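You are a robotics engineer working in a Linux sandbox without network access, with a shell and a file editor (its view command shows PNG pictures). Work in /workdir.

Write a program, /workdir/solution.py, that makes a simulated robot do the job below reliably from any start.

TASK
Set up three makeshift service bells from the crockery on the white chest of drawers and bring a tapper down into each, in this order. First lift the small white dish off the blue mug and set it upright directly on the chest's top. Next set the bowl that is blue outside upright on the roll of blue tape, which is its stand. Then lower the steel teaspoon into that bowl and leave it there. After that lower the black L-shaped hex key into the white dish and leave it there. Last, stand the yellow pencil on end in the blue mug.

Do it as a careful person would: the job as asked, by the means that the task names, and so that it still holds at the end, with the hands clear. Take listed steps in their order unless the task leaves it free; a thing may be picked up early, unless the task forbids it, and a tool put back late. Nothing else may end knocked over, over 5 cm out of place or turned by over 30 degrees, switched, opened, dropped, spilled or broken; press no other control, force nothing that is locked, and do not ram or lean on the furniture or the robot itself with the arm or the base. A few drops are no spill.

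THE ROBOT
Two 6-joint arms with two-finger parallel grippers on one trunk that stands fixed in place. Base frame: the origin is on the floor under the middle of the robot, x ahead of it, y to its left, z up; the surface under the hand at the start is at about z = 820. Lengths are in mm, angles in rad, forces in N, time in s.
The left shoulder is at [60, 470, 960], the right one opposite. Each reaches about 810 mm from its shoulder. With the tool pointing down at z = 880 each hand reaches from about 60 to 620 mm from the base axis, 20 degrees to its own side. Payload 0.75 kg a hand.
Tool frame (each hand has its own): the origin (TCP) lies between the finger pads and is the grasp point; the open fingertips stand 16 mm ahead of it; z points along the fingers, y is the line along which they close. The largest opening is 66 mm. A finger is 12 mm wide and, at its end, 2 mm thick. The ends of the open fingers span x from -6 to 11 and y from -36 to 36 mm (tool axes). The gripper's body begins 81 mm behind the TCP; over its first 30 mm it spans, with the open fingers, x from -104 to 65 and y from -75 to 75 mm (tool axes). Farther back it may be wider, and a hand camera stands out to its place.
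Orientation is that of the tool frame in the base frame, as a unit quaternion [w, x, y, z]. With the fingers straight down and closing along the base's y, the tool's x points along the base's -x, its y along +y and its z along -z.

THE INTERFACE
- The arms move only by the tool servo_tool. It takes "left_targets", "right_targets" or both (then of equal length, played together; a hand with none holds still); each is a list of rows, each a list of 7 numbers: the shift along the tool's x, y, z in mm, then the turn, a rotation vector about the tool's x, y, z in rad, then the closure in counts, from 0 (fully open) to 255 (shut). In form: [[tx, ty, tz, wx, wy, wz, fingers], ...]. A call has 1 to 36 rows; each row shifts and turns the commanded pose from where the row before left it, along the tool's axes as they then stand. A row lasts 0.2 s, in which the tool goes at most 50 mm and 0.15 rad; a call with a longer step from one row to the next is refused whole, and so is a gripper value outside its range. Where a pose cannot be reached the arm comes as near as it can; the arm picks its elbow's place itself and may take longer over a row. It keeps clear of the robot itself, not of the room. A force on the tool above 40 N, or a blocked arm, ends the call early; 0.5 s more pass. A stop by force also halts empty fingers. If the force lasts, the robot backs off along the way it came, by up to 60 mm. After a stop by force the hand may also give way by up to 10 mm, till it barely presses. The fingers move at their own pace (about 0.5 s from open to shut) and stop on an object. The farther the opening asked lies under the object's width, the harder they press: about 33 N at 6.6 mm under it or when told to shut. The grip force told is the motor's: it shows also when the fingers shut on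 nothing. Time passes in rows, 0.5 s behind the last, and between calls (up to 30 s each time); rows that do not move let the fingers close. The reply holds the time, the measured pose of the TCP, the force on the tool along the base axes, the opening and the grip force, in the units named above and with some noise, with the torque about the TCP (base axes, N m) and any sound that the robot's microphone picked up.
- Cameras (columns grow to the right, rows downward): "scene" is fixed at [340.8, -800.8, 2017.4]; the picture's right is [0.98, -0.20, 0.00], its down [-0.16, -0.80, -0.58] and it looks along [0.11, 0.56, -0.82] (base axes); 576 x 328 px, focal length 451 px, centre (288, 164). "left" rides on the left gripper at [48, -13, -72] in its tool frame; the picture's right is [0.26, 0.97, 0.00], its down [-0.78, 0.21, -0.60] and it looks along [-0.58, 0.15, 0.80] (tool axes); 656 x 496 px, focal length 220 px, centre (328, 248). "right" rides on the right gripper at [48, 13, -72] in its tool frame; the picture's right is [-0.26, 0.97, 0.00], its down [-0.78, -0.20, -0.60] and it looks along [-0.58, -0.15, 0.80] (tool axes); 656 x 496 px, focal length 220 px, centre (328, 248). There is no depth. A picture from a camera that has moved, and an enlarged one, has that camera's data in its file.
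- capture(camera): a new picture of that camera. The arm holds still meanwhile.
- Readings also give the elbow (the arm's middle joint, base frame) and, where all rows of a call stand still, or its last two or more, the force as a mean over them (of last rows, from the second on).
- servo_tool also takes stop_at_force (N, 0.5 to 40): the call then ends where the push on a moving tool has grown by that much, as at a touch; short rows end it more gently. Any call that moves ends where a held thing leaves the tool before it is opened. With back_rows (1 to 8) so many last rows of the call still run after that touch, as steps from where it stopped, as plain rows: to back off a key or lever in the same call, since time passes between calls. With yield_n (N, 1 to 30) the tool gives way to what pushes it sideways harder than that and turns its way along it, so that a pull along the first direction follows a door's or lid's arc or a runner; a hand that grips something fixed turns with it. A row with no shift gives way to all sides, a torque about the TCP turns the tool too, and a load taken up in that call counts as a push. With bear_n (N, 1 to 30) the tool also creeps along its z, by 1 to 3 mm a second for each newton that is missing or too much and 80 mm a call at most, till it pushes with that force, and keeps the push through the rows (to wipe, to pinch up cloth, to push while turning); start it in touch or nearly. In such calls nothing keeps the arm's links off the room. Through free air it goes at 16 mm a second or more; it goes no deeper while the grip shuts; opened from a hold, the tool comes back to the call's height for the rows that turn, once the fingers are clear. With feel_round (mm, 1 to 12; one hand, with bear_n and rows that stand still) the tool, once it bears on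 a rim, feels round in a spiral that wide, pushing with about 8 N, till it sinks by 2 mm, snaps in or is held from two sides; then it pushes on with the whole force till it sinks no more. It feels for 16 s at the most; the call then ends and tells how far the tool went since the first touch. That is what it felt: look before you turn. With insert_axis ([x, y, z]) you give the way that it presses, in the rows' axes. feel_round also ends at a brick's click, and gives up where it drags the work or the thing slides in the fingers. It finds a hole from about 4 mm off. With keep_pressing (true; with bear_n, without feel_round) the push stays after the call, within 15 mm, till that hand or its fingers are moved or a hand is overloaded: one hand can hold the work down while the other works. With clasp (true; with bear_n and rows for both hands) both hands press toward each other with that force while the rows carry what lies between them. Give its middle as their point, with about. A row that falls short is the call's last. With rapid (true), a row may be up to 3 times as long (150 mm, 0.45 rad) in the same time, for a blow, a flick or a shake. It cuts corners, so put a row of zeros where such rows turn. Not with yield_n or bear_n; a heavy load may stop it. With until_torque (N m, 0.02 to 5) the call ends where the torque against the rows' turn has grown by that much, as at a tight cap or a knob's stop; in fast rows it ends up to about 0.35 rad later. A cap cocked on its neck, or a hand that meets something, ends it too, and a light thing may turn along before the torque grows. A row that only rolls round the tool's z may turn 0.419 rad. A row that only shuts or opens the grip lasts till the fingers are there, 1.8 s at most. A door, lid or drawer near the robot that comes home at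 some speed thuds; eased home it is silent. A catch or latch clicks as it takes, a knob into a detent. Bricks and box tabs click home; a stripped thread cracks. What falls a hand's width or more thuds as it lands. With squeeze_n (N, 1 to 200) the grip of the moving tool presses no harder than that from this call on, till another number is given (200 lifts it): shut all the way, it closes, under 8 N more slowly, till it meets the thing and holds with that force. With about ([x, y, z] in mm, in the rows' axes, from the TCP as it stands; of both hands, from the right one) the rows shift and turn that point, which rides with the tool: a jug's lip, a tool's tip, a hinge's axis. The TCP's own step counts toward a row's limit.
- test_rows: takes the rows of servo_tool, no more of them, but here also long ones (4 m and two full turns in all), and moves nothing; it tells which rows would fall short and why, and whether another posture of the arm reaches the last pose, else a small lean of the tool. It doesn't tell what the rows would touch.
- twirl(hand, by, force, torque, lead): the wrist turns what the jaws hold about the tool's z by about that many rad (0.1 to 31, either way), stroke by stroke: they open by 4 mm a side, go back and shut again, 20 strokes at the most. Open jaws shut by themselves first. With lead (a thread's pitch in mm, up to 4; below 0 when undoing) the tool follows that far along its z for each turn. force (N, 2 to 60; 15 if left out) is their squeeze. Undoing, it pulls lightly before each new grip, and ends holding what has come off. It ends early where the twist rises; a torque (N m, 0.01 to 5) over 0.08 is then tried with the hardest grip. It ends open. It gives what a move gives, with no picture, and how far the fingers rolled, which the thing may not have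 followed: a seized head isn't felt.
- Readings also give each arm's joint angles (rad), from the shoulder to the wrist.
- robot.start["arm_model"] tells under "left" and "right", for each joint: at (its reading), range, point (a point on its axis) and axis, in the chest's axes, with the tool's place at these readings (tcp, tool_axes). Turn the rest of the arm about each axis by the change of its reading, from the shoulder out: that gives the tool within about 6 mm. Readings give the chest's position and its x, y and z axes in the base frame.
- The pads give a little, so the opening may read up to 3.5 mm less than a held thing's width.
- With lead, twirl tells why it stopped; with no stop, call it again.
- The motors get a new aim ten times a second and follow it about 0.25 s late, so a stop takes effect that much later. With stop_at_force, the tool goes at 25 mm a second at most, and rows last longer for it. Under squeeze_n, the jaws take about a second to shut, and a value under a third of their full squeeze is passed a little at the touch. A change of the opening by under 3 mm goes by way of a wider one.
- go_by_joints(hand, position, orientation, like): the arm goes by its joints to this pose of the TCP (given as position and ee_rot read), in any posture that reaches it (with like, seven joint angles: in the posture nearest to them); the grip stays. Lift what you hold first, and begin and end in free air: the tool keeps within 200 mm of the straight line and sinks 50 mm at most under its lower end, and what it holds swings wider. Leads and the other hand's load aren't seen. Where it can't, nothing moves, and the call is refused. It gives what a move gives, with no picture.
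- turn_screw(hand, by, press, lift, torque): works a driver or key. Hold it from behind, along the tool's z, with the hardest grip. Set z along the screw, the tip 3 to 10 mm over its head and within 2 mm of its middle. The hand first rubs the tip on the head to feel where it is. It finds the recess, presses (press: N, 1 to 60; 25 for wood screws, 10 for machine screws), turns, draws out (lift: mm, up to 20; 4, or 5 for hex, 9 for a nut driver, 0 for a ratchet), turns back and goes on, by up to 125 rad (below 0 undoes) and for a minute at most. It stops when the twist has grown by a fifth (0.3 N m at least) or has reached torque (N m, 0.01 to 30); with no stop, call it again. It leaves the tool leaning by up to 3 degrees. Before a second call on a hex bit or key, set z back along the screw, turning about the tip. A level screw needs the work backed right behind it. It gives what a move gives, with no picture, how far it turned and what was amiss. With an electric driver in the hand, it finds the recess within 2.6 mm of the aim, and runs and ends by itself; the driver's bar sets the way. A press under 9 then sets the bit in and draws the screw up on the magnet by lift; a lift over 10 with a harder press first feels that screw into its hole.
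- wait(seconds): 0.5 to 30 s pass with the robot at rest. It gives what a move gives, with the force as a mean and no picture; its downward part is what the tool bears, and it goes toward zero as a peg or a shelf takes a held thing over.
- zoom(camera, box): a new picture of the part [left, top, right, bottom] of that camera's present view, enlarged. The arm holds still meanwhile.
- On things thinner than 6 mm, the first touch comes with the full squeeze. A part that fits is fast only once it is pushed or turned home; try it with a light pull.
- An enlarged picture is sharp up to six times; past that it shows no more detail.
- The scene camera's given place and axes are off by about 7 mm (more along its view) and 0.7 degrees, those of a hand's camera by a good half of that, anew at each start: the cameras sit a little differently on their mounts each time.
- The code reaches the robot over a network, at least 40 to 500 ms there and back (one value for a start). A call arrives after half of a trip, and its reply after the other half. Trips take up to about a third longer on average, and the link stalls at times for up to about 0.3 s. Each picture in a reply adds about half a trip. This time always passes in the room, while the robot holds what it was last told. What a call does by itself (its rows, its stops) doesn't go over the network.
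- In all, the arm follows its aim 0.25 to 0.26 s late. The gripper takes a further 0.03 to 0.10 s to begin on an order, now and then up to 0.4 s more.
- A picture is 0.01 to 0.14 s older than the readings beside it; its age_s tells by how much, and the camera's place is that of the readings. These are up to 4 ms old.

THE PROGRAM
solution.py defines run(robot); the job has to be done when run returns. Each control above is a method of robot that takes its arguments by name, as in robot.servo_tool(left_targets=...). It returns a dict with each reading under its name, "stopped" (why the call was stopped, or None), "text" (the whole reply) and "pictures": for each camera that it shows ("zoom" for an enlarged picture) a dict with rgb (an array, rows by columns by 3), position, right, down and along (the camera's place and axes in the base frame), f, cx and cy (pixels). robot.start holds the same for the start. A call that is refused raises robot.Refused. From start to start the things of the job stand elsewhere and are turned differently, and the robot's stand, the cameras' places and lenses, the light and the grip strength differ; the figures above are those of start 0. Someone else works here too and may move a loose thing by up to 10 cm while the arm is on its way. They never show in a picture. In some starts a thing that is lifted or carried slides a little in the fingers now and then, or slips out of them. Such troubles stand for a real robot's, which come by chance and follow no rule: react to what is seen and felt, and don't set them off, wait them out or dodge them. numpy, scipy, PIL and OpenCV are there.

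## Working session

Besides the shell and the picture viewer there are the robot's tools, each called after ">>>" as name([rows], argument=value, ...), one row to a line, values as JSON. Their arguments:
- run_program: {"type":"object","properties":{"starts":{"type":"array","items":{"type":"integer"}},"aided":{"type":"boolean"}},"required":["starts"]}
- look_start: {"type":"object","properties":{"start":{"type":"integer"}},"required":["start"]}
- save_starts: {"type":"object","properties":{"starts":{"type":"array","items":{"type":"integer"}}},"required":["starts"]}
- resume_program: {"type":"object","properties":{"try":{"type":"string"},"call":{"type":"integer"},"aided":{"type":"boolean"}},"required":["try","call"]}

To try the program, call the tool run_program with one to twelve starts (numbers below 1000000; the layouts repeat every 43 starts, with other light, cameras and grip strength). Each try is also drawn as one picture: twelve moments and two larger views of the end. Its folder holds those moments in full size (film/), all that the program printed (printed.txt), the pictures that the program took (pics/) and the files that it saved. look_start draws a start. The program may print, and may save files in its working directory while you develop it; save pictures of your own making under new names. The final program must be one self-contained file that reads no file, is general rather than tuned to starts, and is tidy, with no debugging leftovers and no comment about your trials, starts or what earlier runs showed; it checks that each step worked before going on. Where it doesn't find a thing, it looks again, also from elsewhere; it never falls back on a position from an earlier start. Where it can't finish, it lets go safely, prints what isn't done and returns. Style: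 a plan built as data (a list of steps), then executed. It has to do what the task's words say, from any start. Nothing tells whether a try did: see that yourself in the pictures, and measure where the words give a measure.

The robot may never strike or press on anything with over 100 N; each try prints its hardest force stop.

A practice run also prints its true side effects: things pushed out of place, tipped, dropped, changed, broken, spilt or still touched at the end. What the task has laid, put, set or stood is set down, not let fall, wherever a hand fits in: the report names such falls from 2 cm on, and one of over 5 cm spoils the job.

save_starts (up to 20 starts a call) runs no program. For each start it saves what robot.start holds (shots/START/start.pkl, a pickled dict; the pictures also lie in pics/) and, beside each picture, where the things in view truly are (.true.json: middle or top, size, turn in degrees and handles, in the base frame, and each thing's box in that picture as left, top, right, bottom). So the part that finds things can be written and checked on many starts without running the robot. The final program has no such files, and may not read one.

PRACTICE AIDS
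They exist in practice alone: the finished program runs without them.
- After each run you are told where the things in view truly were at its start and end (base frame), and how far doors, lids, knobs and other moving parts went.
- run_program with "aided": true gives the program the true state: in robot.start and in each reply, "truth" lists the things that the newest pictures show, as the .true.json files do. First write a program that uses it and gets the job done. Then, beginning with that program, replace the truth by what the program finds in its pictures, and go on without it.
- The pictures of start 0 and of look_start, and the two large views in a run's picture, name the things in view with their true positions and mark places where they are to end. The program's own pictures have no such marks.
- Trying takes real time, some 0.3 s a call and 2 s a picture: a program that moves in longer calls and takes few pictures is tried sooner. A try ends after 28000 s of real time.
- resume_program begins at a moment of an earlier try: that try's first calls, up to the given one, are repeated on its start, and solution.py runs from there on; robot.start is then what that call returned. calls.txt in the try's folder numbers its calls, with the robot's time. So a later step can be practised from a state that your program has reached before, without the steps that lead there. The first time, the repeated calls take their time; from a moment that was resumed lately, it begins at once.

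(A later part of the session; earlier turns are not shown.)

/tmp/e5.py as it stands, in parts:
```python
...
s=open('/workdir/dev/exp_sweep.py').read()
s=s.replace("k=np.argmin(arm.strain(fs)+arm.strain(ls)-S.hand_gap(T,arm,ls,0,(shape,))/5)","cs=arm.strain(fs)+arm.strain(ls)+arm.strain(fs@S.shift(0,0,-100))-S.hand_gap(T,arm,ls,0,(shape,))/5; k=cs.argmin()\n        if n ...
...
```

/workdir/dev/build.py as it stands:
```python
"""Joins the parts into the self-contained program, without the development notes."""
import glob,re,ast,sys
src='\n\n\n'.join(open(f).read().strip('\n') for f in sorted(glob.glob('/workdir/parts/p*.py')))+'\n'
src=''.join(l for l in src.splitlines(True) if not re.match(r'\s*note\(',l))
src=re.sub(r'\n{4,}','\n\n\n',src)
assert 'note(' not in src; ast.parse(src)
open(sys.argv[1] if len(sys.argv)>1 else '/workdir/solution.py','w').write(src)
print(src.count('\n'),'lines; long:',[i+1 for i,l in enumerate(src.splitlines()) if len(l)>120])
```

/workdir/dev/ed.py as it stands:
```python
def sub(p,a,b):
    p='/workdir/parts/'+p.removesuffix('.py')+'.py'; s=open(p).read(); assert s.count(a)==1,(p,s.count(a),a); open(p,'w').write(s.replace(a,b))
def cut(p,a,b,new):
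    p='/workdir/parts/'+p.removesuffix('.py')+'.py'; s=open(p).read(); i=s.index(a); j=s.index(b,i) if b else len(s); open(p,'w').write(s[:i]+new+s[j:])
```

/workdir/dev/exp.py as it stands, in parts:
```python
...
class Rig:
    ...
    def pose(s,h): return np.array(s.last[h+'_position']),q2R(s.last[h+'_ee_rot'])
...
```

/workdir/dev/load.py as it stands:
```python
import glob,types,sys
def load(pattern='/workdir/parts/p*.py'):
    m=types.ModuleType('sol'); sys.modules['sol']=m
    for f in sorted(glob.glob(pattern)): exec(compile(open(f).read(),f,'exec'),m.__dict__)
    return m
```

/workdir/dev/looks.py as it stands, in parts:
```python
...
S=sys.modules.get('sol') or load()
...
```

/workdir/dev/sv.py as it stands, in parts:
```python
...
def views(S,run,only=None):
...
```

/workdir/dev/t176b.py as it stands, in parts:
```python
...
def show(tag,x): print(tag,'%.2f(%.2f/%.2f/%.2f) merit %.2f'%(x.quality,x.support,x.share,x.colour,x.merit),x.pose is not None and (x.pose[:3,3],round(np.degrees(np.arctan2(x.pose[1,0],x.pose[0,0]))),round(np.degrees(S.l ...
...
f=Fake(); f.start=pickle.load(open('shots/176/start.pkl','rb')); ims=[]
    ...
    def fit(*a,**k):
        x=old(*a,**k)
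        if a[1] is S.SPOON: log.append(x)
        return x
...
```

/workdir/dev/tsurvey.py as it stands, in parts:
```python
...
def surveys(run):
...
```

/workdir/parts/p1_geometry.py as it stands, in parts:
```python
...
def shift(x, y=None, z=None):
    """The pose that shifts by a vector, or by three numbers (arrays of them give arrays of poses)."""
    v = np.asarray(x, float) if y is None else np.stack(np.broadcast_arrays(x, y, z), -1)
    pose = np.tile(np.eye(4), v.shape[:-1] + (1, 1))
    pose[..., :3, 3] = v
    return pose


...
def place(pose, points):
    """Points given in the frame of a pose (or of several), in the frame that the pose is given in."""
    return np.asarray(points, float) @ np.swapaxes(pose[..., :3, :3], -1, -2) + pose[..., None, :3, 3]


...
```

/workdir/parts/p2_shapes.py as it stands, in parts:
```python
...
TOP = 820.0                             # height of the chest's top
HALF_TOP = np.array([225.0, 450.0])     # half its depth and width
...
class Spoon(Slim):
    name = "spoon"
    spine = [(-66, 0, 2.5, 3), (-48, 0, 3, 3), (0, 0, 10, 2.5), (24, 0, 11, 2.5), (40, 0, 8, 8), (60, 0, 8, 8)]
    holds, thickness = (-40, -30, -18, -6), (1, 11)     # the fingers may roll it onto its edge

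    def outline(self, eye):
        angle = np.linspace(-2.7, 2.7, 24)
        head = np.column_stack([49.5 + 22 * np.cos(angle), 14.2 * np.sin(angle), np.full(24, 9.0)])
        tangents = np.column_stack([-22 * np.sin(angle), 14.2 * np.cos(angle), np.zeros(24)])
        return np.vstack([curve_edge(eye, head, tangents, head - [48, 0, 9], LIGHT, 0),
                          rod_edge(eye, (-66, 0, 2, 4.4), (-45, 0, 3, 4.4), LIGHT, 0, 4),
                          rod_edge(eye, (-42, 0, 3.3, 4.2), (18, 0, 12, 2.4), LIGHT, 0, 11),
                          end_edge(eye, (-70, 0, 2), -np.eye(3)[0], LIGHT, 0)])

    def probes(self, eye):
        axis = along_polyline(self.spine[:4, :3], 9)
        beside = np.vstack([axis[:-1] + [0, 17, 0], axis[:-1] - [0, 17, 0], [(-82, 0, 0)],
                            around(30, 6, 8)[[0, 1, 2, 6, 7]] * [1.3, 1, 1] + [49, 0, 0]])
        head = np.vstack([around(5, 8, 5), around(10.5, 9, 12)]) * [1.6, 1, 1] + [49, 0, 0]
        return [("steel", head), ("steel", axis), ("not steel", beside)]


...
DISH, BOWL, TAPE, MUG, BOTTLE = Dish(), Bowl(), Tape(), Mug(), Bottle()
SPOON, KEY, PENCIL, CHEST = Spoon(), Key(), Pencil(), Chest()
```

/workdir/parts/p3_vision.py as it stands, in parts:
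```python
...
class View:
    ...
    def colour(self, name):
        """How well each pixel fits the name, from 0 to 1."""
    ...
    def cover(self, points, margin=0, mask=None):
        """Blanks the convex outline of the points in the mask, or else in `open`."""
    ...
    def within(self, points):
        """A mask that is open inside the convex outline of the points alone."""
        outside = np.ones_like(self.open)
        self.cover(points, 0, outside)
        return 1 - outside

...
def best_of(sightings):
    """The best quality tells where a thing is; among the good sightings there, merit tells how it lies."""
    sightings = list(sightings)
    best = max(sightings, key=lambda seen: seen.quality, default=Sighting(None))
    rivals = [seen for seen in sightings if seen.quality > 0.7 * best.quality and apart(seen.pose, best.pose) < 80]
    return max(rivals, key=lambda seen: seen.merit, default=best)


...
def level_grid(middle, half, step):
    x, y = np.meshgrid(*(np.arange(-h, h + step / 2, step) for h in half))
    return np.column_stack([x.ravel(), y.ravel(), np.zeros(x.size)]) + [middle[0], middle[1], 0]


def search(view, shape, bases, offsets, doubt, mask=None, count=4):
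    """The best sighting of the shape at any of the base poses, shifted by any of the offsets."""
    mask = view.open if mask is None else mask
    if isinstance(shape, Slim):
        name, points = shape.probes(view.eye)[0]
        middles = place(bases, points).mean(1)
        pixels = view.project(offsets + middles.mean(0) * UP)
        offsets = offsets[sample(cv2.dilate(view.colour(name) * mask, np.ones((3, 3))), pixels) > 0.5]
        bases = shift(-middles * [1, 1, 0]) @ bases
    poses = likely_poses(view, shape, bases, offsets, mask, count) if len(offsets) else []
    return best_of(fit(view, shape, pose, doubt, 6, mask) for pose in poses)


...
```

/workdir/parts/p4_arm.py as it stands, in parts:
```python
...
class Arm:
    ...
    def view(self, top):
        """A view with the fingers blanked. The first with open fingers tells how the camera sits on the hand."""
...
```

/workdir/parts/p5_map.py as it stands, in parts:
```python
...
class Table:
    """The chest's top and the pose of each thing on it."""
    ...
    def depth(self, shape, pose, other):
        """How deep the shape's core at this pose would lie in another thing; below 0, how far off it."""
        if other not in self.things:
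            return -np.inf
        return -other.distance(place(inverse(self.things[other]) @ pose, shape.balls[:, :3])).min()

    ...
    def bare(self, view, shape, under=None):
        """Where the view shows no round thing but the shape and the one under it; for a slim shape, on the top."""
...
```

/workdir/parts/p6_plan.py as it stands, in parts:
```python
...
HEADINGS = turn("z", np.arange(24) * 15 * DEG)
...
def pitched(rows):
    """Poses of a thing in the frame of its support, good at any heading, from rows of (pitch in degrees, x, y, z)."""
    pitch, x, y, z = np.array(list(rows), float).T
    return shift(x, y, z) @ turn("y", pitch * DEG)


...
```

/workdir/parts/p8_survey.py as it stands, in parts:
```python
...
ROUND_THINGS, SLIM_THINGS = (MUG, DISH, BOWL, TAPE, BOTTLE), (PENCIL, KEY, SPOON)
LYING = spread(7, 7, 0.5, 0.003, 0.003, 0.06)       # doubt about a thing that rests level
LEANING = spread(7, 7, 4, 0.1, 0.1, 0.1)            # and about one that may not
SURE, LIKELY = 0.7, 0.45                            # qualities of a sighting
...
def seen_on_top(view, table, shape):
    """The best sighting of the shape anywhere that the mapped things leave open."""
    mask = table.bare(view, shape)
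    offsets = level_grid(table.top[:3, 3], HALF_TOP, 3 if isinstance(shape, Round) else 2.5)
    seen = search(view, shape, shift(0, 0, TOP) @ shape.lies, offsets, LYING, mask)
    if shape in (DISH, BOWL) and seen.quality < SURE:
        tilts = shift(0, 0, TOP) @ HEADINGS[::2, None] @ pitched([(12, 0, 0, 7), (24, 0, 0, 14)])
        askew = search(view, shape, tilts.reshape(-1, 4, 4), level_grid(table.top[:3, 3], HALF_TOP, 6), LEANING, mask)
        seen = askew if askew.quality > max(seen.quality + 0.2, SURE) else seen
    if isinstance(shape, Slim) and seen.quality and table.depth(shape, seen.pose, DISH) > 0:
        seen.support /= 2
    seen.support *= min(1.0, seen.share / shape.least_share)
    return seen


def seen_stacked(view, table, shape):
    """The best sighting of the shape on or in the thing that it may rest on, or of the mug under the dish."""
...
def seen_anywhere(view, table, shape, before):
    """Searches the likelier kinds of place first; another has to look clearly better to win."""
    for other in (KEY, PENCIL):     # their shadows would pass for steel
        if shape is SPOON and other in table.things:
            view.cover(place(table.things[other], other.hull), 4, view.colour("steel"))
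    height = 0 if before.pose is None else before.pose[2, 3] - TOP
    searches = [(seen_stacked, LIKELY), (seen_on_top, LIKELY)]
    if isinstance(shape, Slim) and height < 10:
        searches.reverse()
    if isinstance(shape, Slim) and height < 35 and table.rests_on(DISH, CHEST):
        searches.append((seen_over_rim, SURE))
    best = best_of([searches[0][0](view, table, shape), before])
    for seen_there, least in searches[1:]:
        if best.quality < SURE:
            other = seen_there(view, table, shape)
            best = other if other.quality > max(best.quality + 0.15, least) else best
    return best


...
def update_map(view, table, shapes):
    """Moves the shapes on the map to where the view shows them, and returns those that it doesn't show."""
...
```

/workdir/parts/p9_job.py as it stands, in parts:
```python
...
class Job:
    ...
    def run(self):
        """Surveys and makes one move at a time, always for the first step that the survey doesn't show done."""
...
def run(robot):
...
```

```bash
cd /workdir; python dev/t176b.py
```

```text
279_left missing []
     0.48(0.83/1.00/0.43) merit 0.21 (array([459.3, 154.2, 877.8]), 78, 25)
     0.38(0.69/0.88/0.42) merit 0.16 (array([452.9, 156.5, 878.8]), 83, 26)
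     0.47(0.82/1.00/0.43) merit 0.21 (array([459.4, 153.1, 877.7]), 80, 23)
     0.35(0.66/0.86/0.40) merit 0.12 (array([441.3, 210.7, 877.7]), -62, 30)
     0.34(0.65/0.86/0.39) merit 0.15 (array([452.6, 159.5, 878.8]), 75, 33)
     0.20(0.45/0.97/0.33) merit 0.11 (array([437.4, 164.7, 879.8]), 42, 31)
     0.42(0.64/0.69/0.49) merit 0.11 (array([613.9, 508.5, 819.9]), 35, 0)
     0.68(0.68/0.43/0.78) merit 0.13 (array([719.5, -95.9, 820. ]), -93, 0)
     0.94(0.94/0.43/0.77) merit 0.17 (array([718.9, -94.6, 820. ]), -92, 0)
     0.43(0.64/0.71/0.50) merit 0.12 (array([613.9, 508.6, 820. ]), 36, 0)
[719.5 -95.9 820. ]
286_right missing []
     0.91(0.99/0.29/0.69) merit 0.11 (array([723.5, -96.6, 820. ]), -92, 0)
     0.93(0.98/0.29/0.71) merit 0.12 (array([723.4, -96.2, 820. ]), -91, 0)
[723.4 -96.2 820. ]
292_right missing []
     0.72(0.79/0.34/0.68) merit 0.10 (array([723.6, -95.5, 820. ]), -92, 0)
     0.80(0.99/0.33/0.60) merit 0.10 (array([ 722.9, -100.5,  819.9]), -92, 0)
[ 722.9 -100.5  819.9]
```

View /workdir/out/s176.png

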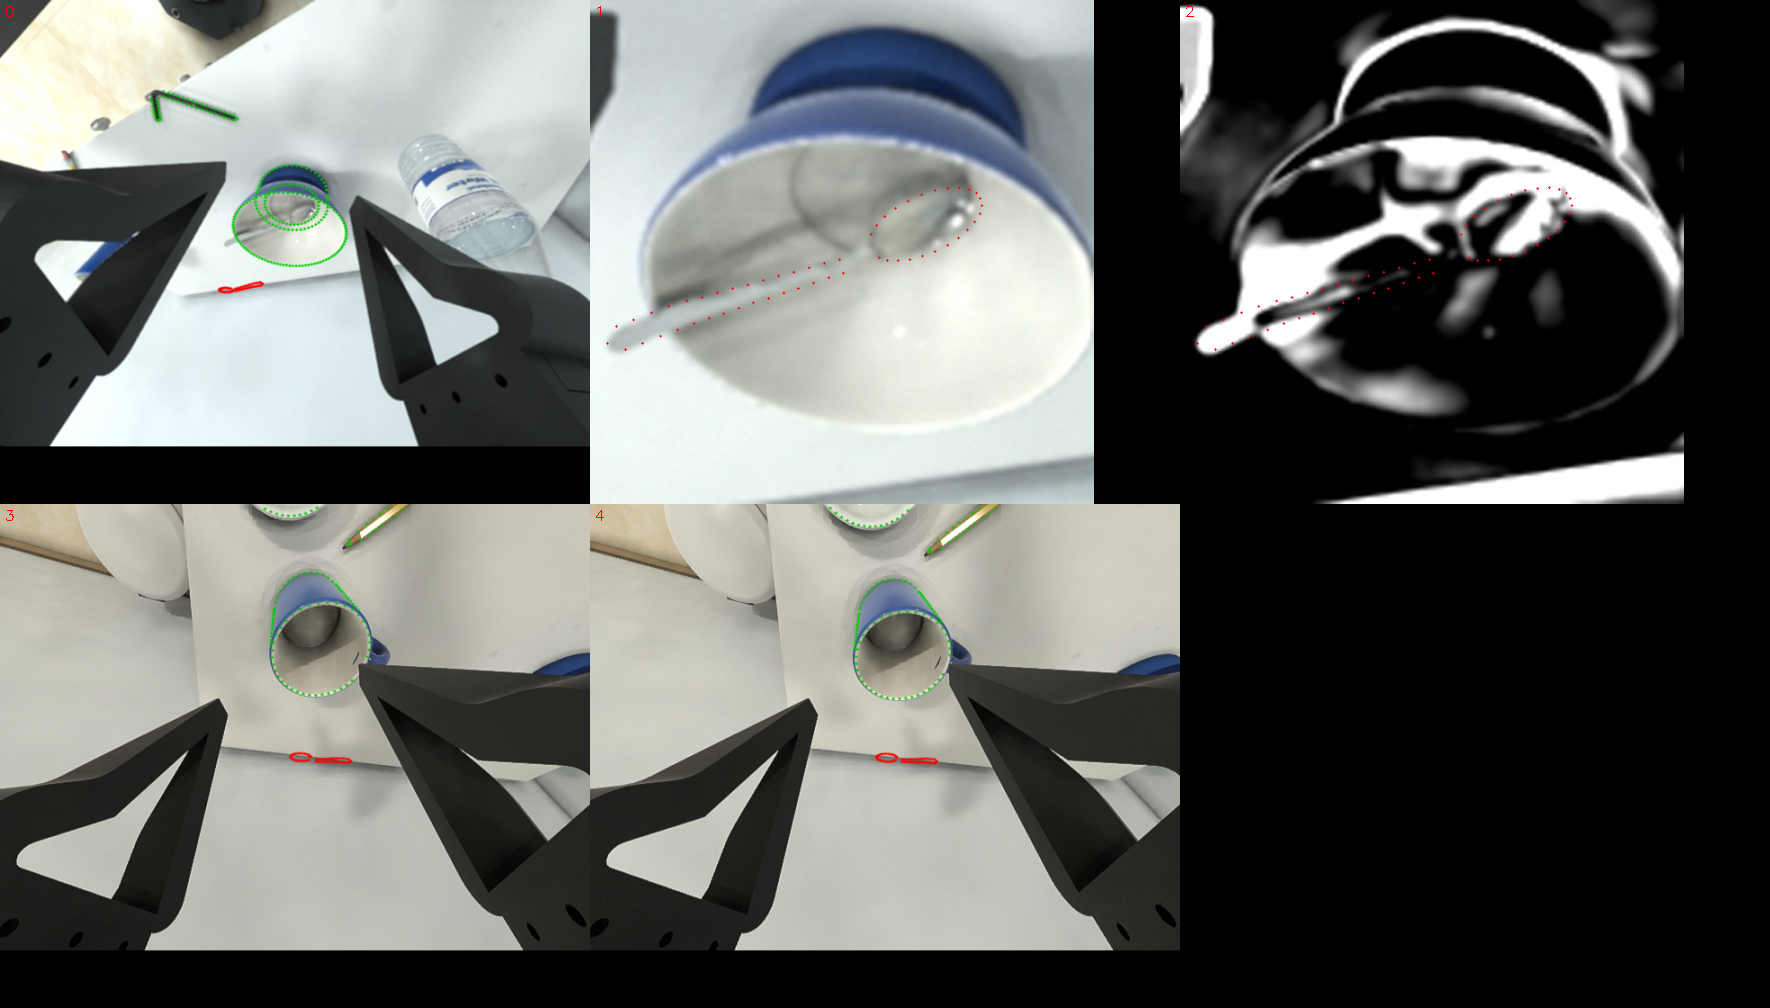

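```bash
cd /workdir; cp -r parts bak/parts_j; python - <<'E'
import sys; sys.path.insert(0,'dev')
from ed import sub
sub('p3_vision','''def search(view, shape, bases, offsets, doubt, mask=None, count=4):
    """The best sighting of the shape at any of the base poses, shifted by any of the offsets."""
''','''def search(view, shape, bases, offsets, doubt, mask=None, count=4, least_share=0.01):
    """The best sighting of the shape at any of the base poses, shifted by any of the offsets.

    One with less than the least share of its outline open counts for less, as any edge may fit a part.
    """
''')
sub('p3_vision','''    return best_of(fit(view, shape, pose, doubt, 6, mask) for pose in poses)
''','''    sightings = [fit(view, shape, pose, doubt, 6, mask) for pose in poses]
    return best_of(replace(seen, support=seen.support * min(1.0, seen.share / least_share)) for seen in sightings)
''')
sub('p8_survey','''    mask = table.bare(view, shape)
    offsets = level_grid(table.top[:3, 3], HALF_TOP, 3 if isinstance(shape, Round) else 2.5)
    seen = search(view, shape, shift(0, 0, TOP) @ shape.lies, offsets, LYING, mask)
    if shape in (DISH, BOWL) and seen.quality < SURE:
        tilts = shift(0, 0, TOP) @ HEADINGS[::2, None] @ pitched([(12, 0, 0, 7), (24, 0, 0, 14)])
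        askew = search(view, shape, tilts.reshape(-1, 4, 4), level_grid(table.top[:3, 3], HALF_TOP, 6), LEANING, mask)
        seen = askew if askew.quality > max(seen.quality + 0.2, SURE) else seen
    if isinstance(shape, Slim) and seen.quality and table.depth(shape, seen.pose, DISH) > 0:
        seen.support /= 2
    seen.support *= min(1.0, seen.share / shape.least_share)
    return seen
''','''    def seen_in(poses, step, doubt):
        bases, offsets = shift(0, 0, TOP) @ poses.reshape(-1, 4, 4), level_grid(table.top[:3, 3], HALF_TOP, step)
        return search(view, shape, bases, offsets, doubt, table.bare(view, shape), least_share=shape.least_share)

    seen = seen_in(shape.lies, 3 if isinstance(shape, Round) else 2.5, LYING)
    if shape in (DISH, BOWL) and seen.quality < SURE:
        askew = seen_in(HEADINGS[::2, None] @ pitched([(12, 0, 0, 7), (24, 0, 0, 14)]), 6, LEANING)
        seen = askew if askew.quality > max(seen.quality + 0.2, SURE) else seen
    if isinstance(shape, Slim) and seen.quality and table.depth(shape, seen.pose, DISH) > 0:
        seen.support /= 2
    return seen
''')
sub('p8_survey','''    searches = [(seen_stacked, LIKELY), (seen_on_top, LIKELY)]
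''','''    proof = 0.6 if shape is SPOON else LIKELY   # steel has no colour of its own, so stray edges can pass for it
    searches = [(seen_stacked, proof), (seen_on_top, proof)]
''')
sub('p2_shapes','''    holds, thickness = (-40, -30, -18, -6), (1, 11)     # the fingers may roll it onto its edge
''','''    holds, thickness = (-40, -30, -18, -6), (1, 11)     # the fingers may roll it onto its edge
    least_share = 0.75
''')
E
python dev/t176b.py
cat > dev/t_fp2.py <<'E'
"""True and false spoon qualities in the first and last scene view of each run."""
import os; os.environ['OMP_NUM_THREADS']='1'; os.environ['OPENBLAS_NUM_THREADS']='1'
import sys; sys.path.insert(0,'/workdir/dev')
from looks import *; import sv,glob
from multiprocessing import Pool
cv2.setNumThreads(1)
def txt(x): return '%.2f(%.2f/%.2f/%.2f)%s'%(x.quality,x.support,x.share,x.colour,'' if x.pose is None else x.pose[:2,3].round(0))
def one(run):
    ns=sv.surveys(run); t=None; out=run
    for n,v,cam in sv.views(S,run,[ns[-1]]):
        t=t or S.Table(cam.top)
        m=S.update_map(v,t,S.ROUND_THINGS)+S.update_map(v,t,S.SLIM_THINGS[:2])
        for o in(S.KEY,S.PENCIL):
            if o in t.things: v.cover(S.place(t.things[o],o.hull),4,v.colour('steel'))
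        out+='\n   %d %s top %s bowl %s'%(n,[s.name for s in m],txt(S.seen_on_top(v,t,S.SPOON)),txt(S.seen_stacked(v,t,S.SPOON)))
    return out
if __name__=='__main__':
    for r in Pool(2).imap(one,[os.path.basename(d) for k in sys.argv[1:] for d in sorted(glob.glob(f'/workdir/runs/{k}_*'))]): print(r,flush=True)
E
timeout 500 python dev/t_fp2.py 042
```

```text
279_left missing []
     0.48(0.83/1.00/0.43) merit 0.21 (array([459.3, 154.2, 877.8]), 78, 25)
     0.38(0.69/0.88/0.42) merit 0.16 (array([452.9, 156.5, 878.8]), 83, 26)
     0.47(0.82/1.00/0.43) merit 0.21 (array([459.4, 153.1, 877.7]), 80, 23)
     0.35(0.66/0.86/0.40) merit 0.12 (array([441.3, 210.7, 877.7]), -62, 30)
     0.34(0.65/0.86/0.39) merit 0.15 (array([452.6, 159.5, 878.8]), 75, 33)
     0.20(0.45/0.97/0.33) merit 0.11 (array([437.4, 164.7, 879.8]), 42, 31)
     0.42(0.64/0.69/0.49) merit 0.11 (array([613.9, 508.5, 819.9]), 35, 0)
     0.94(0.94/0.43/0.78) merit 0.18 (array([719.5, -95.9, 820. ]), -93, 0)
     0.94(0.94/0.43/0.77) merit 0.17 (array([718.9, -94.6, 820. ]), -92, 0)
     0.43(0.64/0.71/0.50) merit 0.12 (array([613.9, 508.6, 820. ]), 36, 0)
[459.4 153.1 877.7]
286_right missing [<sol.Spoon object at 0x7f6791563b60>]
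     0.00(0.00/0.00/0.00) merit 0.00 (array([459.4, 153.1, 877.7]), 80, 23)
     0.00(0.00/0.00/0.00) merit 0.00 (array([453.4, 147.1, 877.7]), 70, 23)
     0.00(0.00/0.00/0.00) merit 0.00 (array([426.1, 176.5, 879.5]), 0, 34)
     0.00(0.00/0.00/0.00) merit 0.00 (array([435.1, 176.5, 879.5]), 0, 34)
     0.00(0.00/0.00/0.00) merit 0.00 (array([444.1, 176.5, 879.5]), 0, 34)
     0.00(0.00/0.00/0.00) merit 0.00 (array([426.1, 185.5, 879.5]), 0, 34)
     0.81(0.81/0.43/0.86) merit 0.16 (array([712.8,  20.9, 820. ]), 105, 0)
     0.79(0.79/0.43/0.86) merit 0.16 (array([713.3,  15.3, 820. ]), 104, 0)
     0.98(0.98/0.38/0.82) merit 0.15 (array([722.9,  16.8, 820. ]), 92, 0)
     0.64(0.64/0.57/0.76) merit 0.18 (array([713.3,   0.8, 820. ]), 104, 0)
[459.4 153.1 877.7]
292_right missing [<sol.Spoon object at 0x7f6791563b60>]
     0.00(0.00/0.00/0.00) merit 0.00 (array([459.4, 153.1, 877.7]), 80, 23)
     0.00(0.00/0.00/0.00) merit 0.00 (array([453.4, 147.1, 877.7]), 70, 23)
     0.00(0.00/0.00/0.00) merit 0.00 (array([426.1, 176.5, 879.5]), 0, 34)
     0.00(0.00/0.00/0.00) merit 0.00 (array([435.1, 176.5, 879.5]), 0, 34)
     0.00(0.00/0.00/0.00) merit 0.00 (array([444.1, 176.5, 879.5]), 0, 34)
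     0.00(0.00/0.00/0.00) merit 0.00 (array([426.1, 185.5, 879.5]), 0, 34)
     0.99(0.99/0.40/0.83) merit 0.15 (array([722.8,  24. , 820. ]), 93, 0)
     0.76(0.76/0.48/0.81) merit 0.16 (array([712.9,  24.1, 820. ]), 105, 0)
     0.72(0.72/0.48/0.80) merit 0.17 (array([713.5,  20.7, 820. ]), 105, 0)
     0.84(0.84/0.47/0.78) merit 0.16 (array([712.1,  32.9, 820. ]), 107, 0)
[459.4 153.1 877.7]
042_start174
   6 [] top 0.59(0.59/0.98/0.88)[361.  16.] bowl 0.00(0.00/0.00/0.00)
   367 [] top 0.25(0.25/0.43/0.75)[ 466. -178.] bowl 0.66(0.73/0.97/0.68)[578.  76.]
042_start175
   4 [] top 0.74(0.74/1.00/0.95)[475. 182.] bowl 0.00(0.00/0.00/0.00)
   326 [] top 0.33(0.39/0.52/0.63)[599. 460.] bowl 0.55(0.80/1.00/0.52)[615. 277.]
042_start176
   6 [] top 0.56(0.56/0.48/0.87)[460. -32.] bowl 0.30(0.59/1.00/0.38)[ 599. -133.]
   288 [] top 0.34(0.34/0.57/0.76)[542. 235.] bowl 0.26(0.76/0.93/0.26)[465. 144.]
042_start177
   6 [] top 0.65(0.65/1.00/0.97)[393. -40.] bowl 0.54(0.60/1.00/0.68)[ 620. -131.]
   376 [] top 0.27(0.30/0.40/0.65)[477. 158.] bowl 0.82(0.82/0.97/0.77)[588.  95.]
042_start178
   6 [] top 0.70(0.70/0.84/0.87)[349. -40.] bowl 0.00(0.00/0.00/0.00)
   304 [] top 0.38(0.38/0.53/0.80)[569. 149.] bowl 0.70(0.75/1.00/0.70)[506.  73.]
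042_start179
   4 [] top 0.73(0.73/1.00/0.92)[376. 188.] bowl 0.37(0.64/1.00/0.43)[645. 101.]
   270 [] top 0.33(0.43/0.57/0.57)[714. 375.] bowl 0.47(0.62/1.00/0.56)[639. 375.]
042_start180
   6 [] top 0.66(0.66/0.90/0.78)[402. -92.] bowl 0.26(0.46/0.83/0.43)[ 669. -224.]
   386 [] top 0.32(0.33/0.55/0.72)[622. 159.] bowl 0.45(0.65/1.00/0.51)[552.  80.]
042_start181
   6 [] top 0.61(0.61/1.00/0.78)[305. 139.] bowl 0.00(0.00/0.00/0.00)
   333 [] top 0.34(0.35/0.48/0.74)[495. 460.] bowl 0.40(0.71/1.00/0.42)[586. 179.]
042_start182
   4 [] top 0.68(0.68/1.00/0.97)[366. 281.] bowl 0.56(0.65/1.00/0.65)[603. 106.]
   255 [] top 0.28(0.30/0.50/0.70)[621. 650.] bowl 0.52(0.82/1.00/0.48)[662. 361.]
042_start183
   4 [] top 0.72(0.72/1.00/0.94)[361. 132.] bowl 0.00(0.00/0.00/0.00)
   258 [] top 0.37(0.55/0.66/0.51)[660. 578.] bowl 0.53(0.68/1.00/0.59)[628. 204.]
042_start184
   6 [] top 0.74(0.74/1.00/0.81)[320. 122.] bowl 0.00(0.00/0.00/0.00)
   333 [] top 0.30(0.30/0.34/0.78)[621. 291.] bowl 0.58(0.59/1.00/0.74)[555. 251.]
042_start185
   4 [] top 0.72(0.82/1.00/0.66)[ 368. -113.] bowl 0.52(0.60/1.00/0.65)[ 573. -160.]
   314 [] top 0.26(0.48/0.78/0.40)[684.   9.] bowl 0.48(0.68/1.00/0.53)[635.  22.]
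```

```bash
cd /workdir; python - <<'E'
import sys; sys.path.insert(0,'dev')
from ed import sub
sub('p8_survey','''    proof = 0.6 if shape is SPOON else LIKELY   # steel has no colour of its own, so stray edges can pass for it
''','')
sub('p8_survey','''def seen_anywhere(view, table, shape, before):
    """Searches the likelier kinds of place first; another has to look clearly better to win."""
''','''def seen_anywhere(view, table, shape, before, proof=LIKELY):
    """Searches the likeliest kind of place first; another wins if it looks clearly better, and better than `proof`."""
''')
sub('p8_survey','''def update_map(view, table, shapes):
    """Moves the shapes on the map to where the view shows them, and returns those that it doesn't show."""
''','''def update_map(view, table, shapes, dropped=()):
    """Moves the shapes on the map to where the view shows them, and returns those that it doesn't show.

    Stray edges can pass for steel, so a spoon that was not dropped needs more proof in another kind of place.
    """
''')
sub('p8_survey','''            seen[shape] = seen_anywhere(view, table, shape, seen[shape])
''','''            proof = CLEAR if shape is SPOON and shape not in dropped else LIKELY
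            seen[shape] = seen_anywhere(view, table, shape, seen[shape], proof)
''')
sub('p8_survey','''SURE, LIKELY = 0.7, 0.45                            # qualities of a sighting''',
'''SURE, CLEAR, LIKELY = 0.7, 0.62, 0.45               # qualities of a sighting''')
sub('p9_job','''update_map(scene, self.table, shapes)
''','''update_map(scene, self.table, shapes, self.lifted)
''')
sub('p9_job','''update_map(view, self.table, missing)''','''update_map(view, self.table, missing, self.lifted)''')
sub('p5_map','''        if isinstance(shape, Slim):
            mask *= view.within(place(self.top, level_grid((0, 0), HALF_TOP - 3, 6)))
''','''        if isinstance(shape, Slim):     # and well off the dark gaps along the walls
            mask *= view.within(place(self.top, level_grid((-12, -12), HALF_TOP - 15, 6)))
''')
E
python dev/t176b.py | grep -v "^     0.00"; python -c "
import numpy as np
h=np.array([225.,450])-15
print([ (np.arange(-a,a+3,6)[[0,-1]]-12) for a in h])"
```

```text
279_left missing []
     0.48(0.83/1.00/0.43) merit 0.21 (array([459.3, 154.2, 877.8]), 78, 25)
     0.38(0.69/0.88/0.42) merit 0.16 (array([452.9, 156.5, 878.8]), 83, 26)
     0.47(0.82/1.00/0.43) merit 0.21 (array([459.4, 153.1, 877.7]), 80, 23)
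     0.35(0.66/0.86/0.40) merit 0.12 (array([441.3, 210.7, 877.7]), -62, 30)
     0.34(0.65/0.86/0.39) merit 0.15 (array([452.6, 159.5, 878.8]), 75, 33)
     0.20(0.45/0.97/0.33) merit 0.11 (array([437.4, 164.7, 879.8]), 42, 31)
     0.35(0.43/0.62/0.61) merit 0.12 (array([597.7, 495.1, 820. ]), 34, 0)
     0.40(0.61/0.64/0.50) merit 0.11 (array([585.9, 487.8, 820. ]), 35, 0)
     0.48(0.66/0.57/0.54) merit 0.11 (array([591.1, 484.1, 820. ]), -140, 0)
     0.44(0.61/0.60/0.54) merit 0.12 (array([602.1, 499. , 820. ]), 34, 0)
[459.4 153.1 877.7]
286_right missing [<sol.Spoon object at 0x7fba20567b60>]
     0.33(0.44/0.26/0.57) merit 0.04 (array([ 373.2, -309. ,  820. ]), 55, 0)
     0.49(0.61/0.28/0.60) merit 0.05 (array([ 385.7, -313.1,  820. ]), 69, 0)
     0.33(0.50/0.21/0.60) merit 0.04 (array([ 403.1, -318.1,  820. ]), 96, 0)
     0.39(0.53/0.28/0.56) merit 0.05 (array([ 394.4, -313.6,  820. ]), 79, 0)
[459.4 153.1 877.7]
292_right missing [<sol.Spoon object at 0x7fba20567b60>]
     0.41(0.52/0.28/0.60) merit 0.06 (array([ 395.1, -314.6,  820. ]), 80, 0)
     0.17(0.32/0.48/0.40) merit 0.05 (array([ 404.8, -306.2,  820. ]), 91, 0)
     0.16(0.36/0.60/0.34) merit 0.05 (array([ 380.5, -216.8,  820. ]), -66, 0)
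     0.37(0.47/0.28/0.60) merit 0.05 (array([ 387.6, -312.3,  820. ]), 72, 0)
[459.4 153.1 877.7]
[array([-222.,  198.]), array([-447.,  423.])]
```

```bash
cd /workdir/dev; timeout 575 python spoon_e2e.py > ../out/e2e_new3.txt 2>&1; cat ../out/e2e_new3.txt; cd ..; python dev/build.py
```

```text
scene 87 unseen 1 reversed 1 off 0 along p50/90 [1.5 5. ] across [4.4 6.3] q p5/50 [56.6 69.3]
    [('scene_034_start103', [-3.3, -9.9, 9.8, 0.4]), ('scene_035_start109', [91.5, 472.8, -97.5, 0.5])]
scene beyond 87 unseen 0 reversed 1 off 3 along p50/90 [1.9 7.9] across [4.7 6.5] q p5/50 [55.9 70.6]
close 80 unseen 0 reversed 0 off 0 along p50/90 [1.6 5.2] across [0.6 3.9] q p5/50 [54.8 69.3]
    []
close reversed 80 unseen 0 reversed 9 off 1 along p50/90 [2.7 8.9] across [0.6 3.5] q p5/50 [56.3 69.4]
1940 lines; long: []
```

```bash
cd /workdir; cp solution.py bak/solution_fallback8.py
```

```text
(no output)
```

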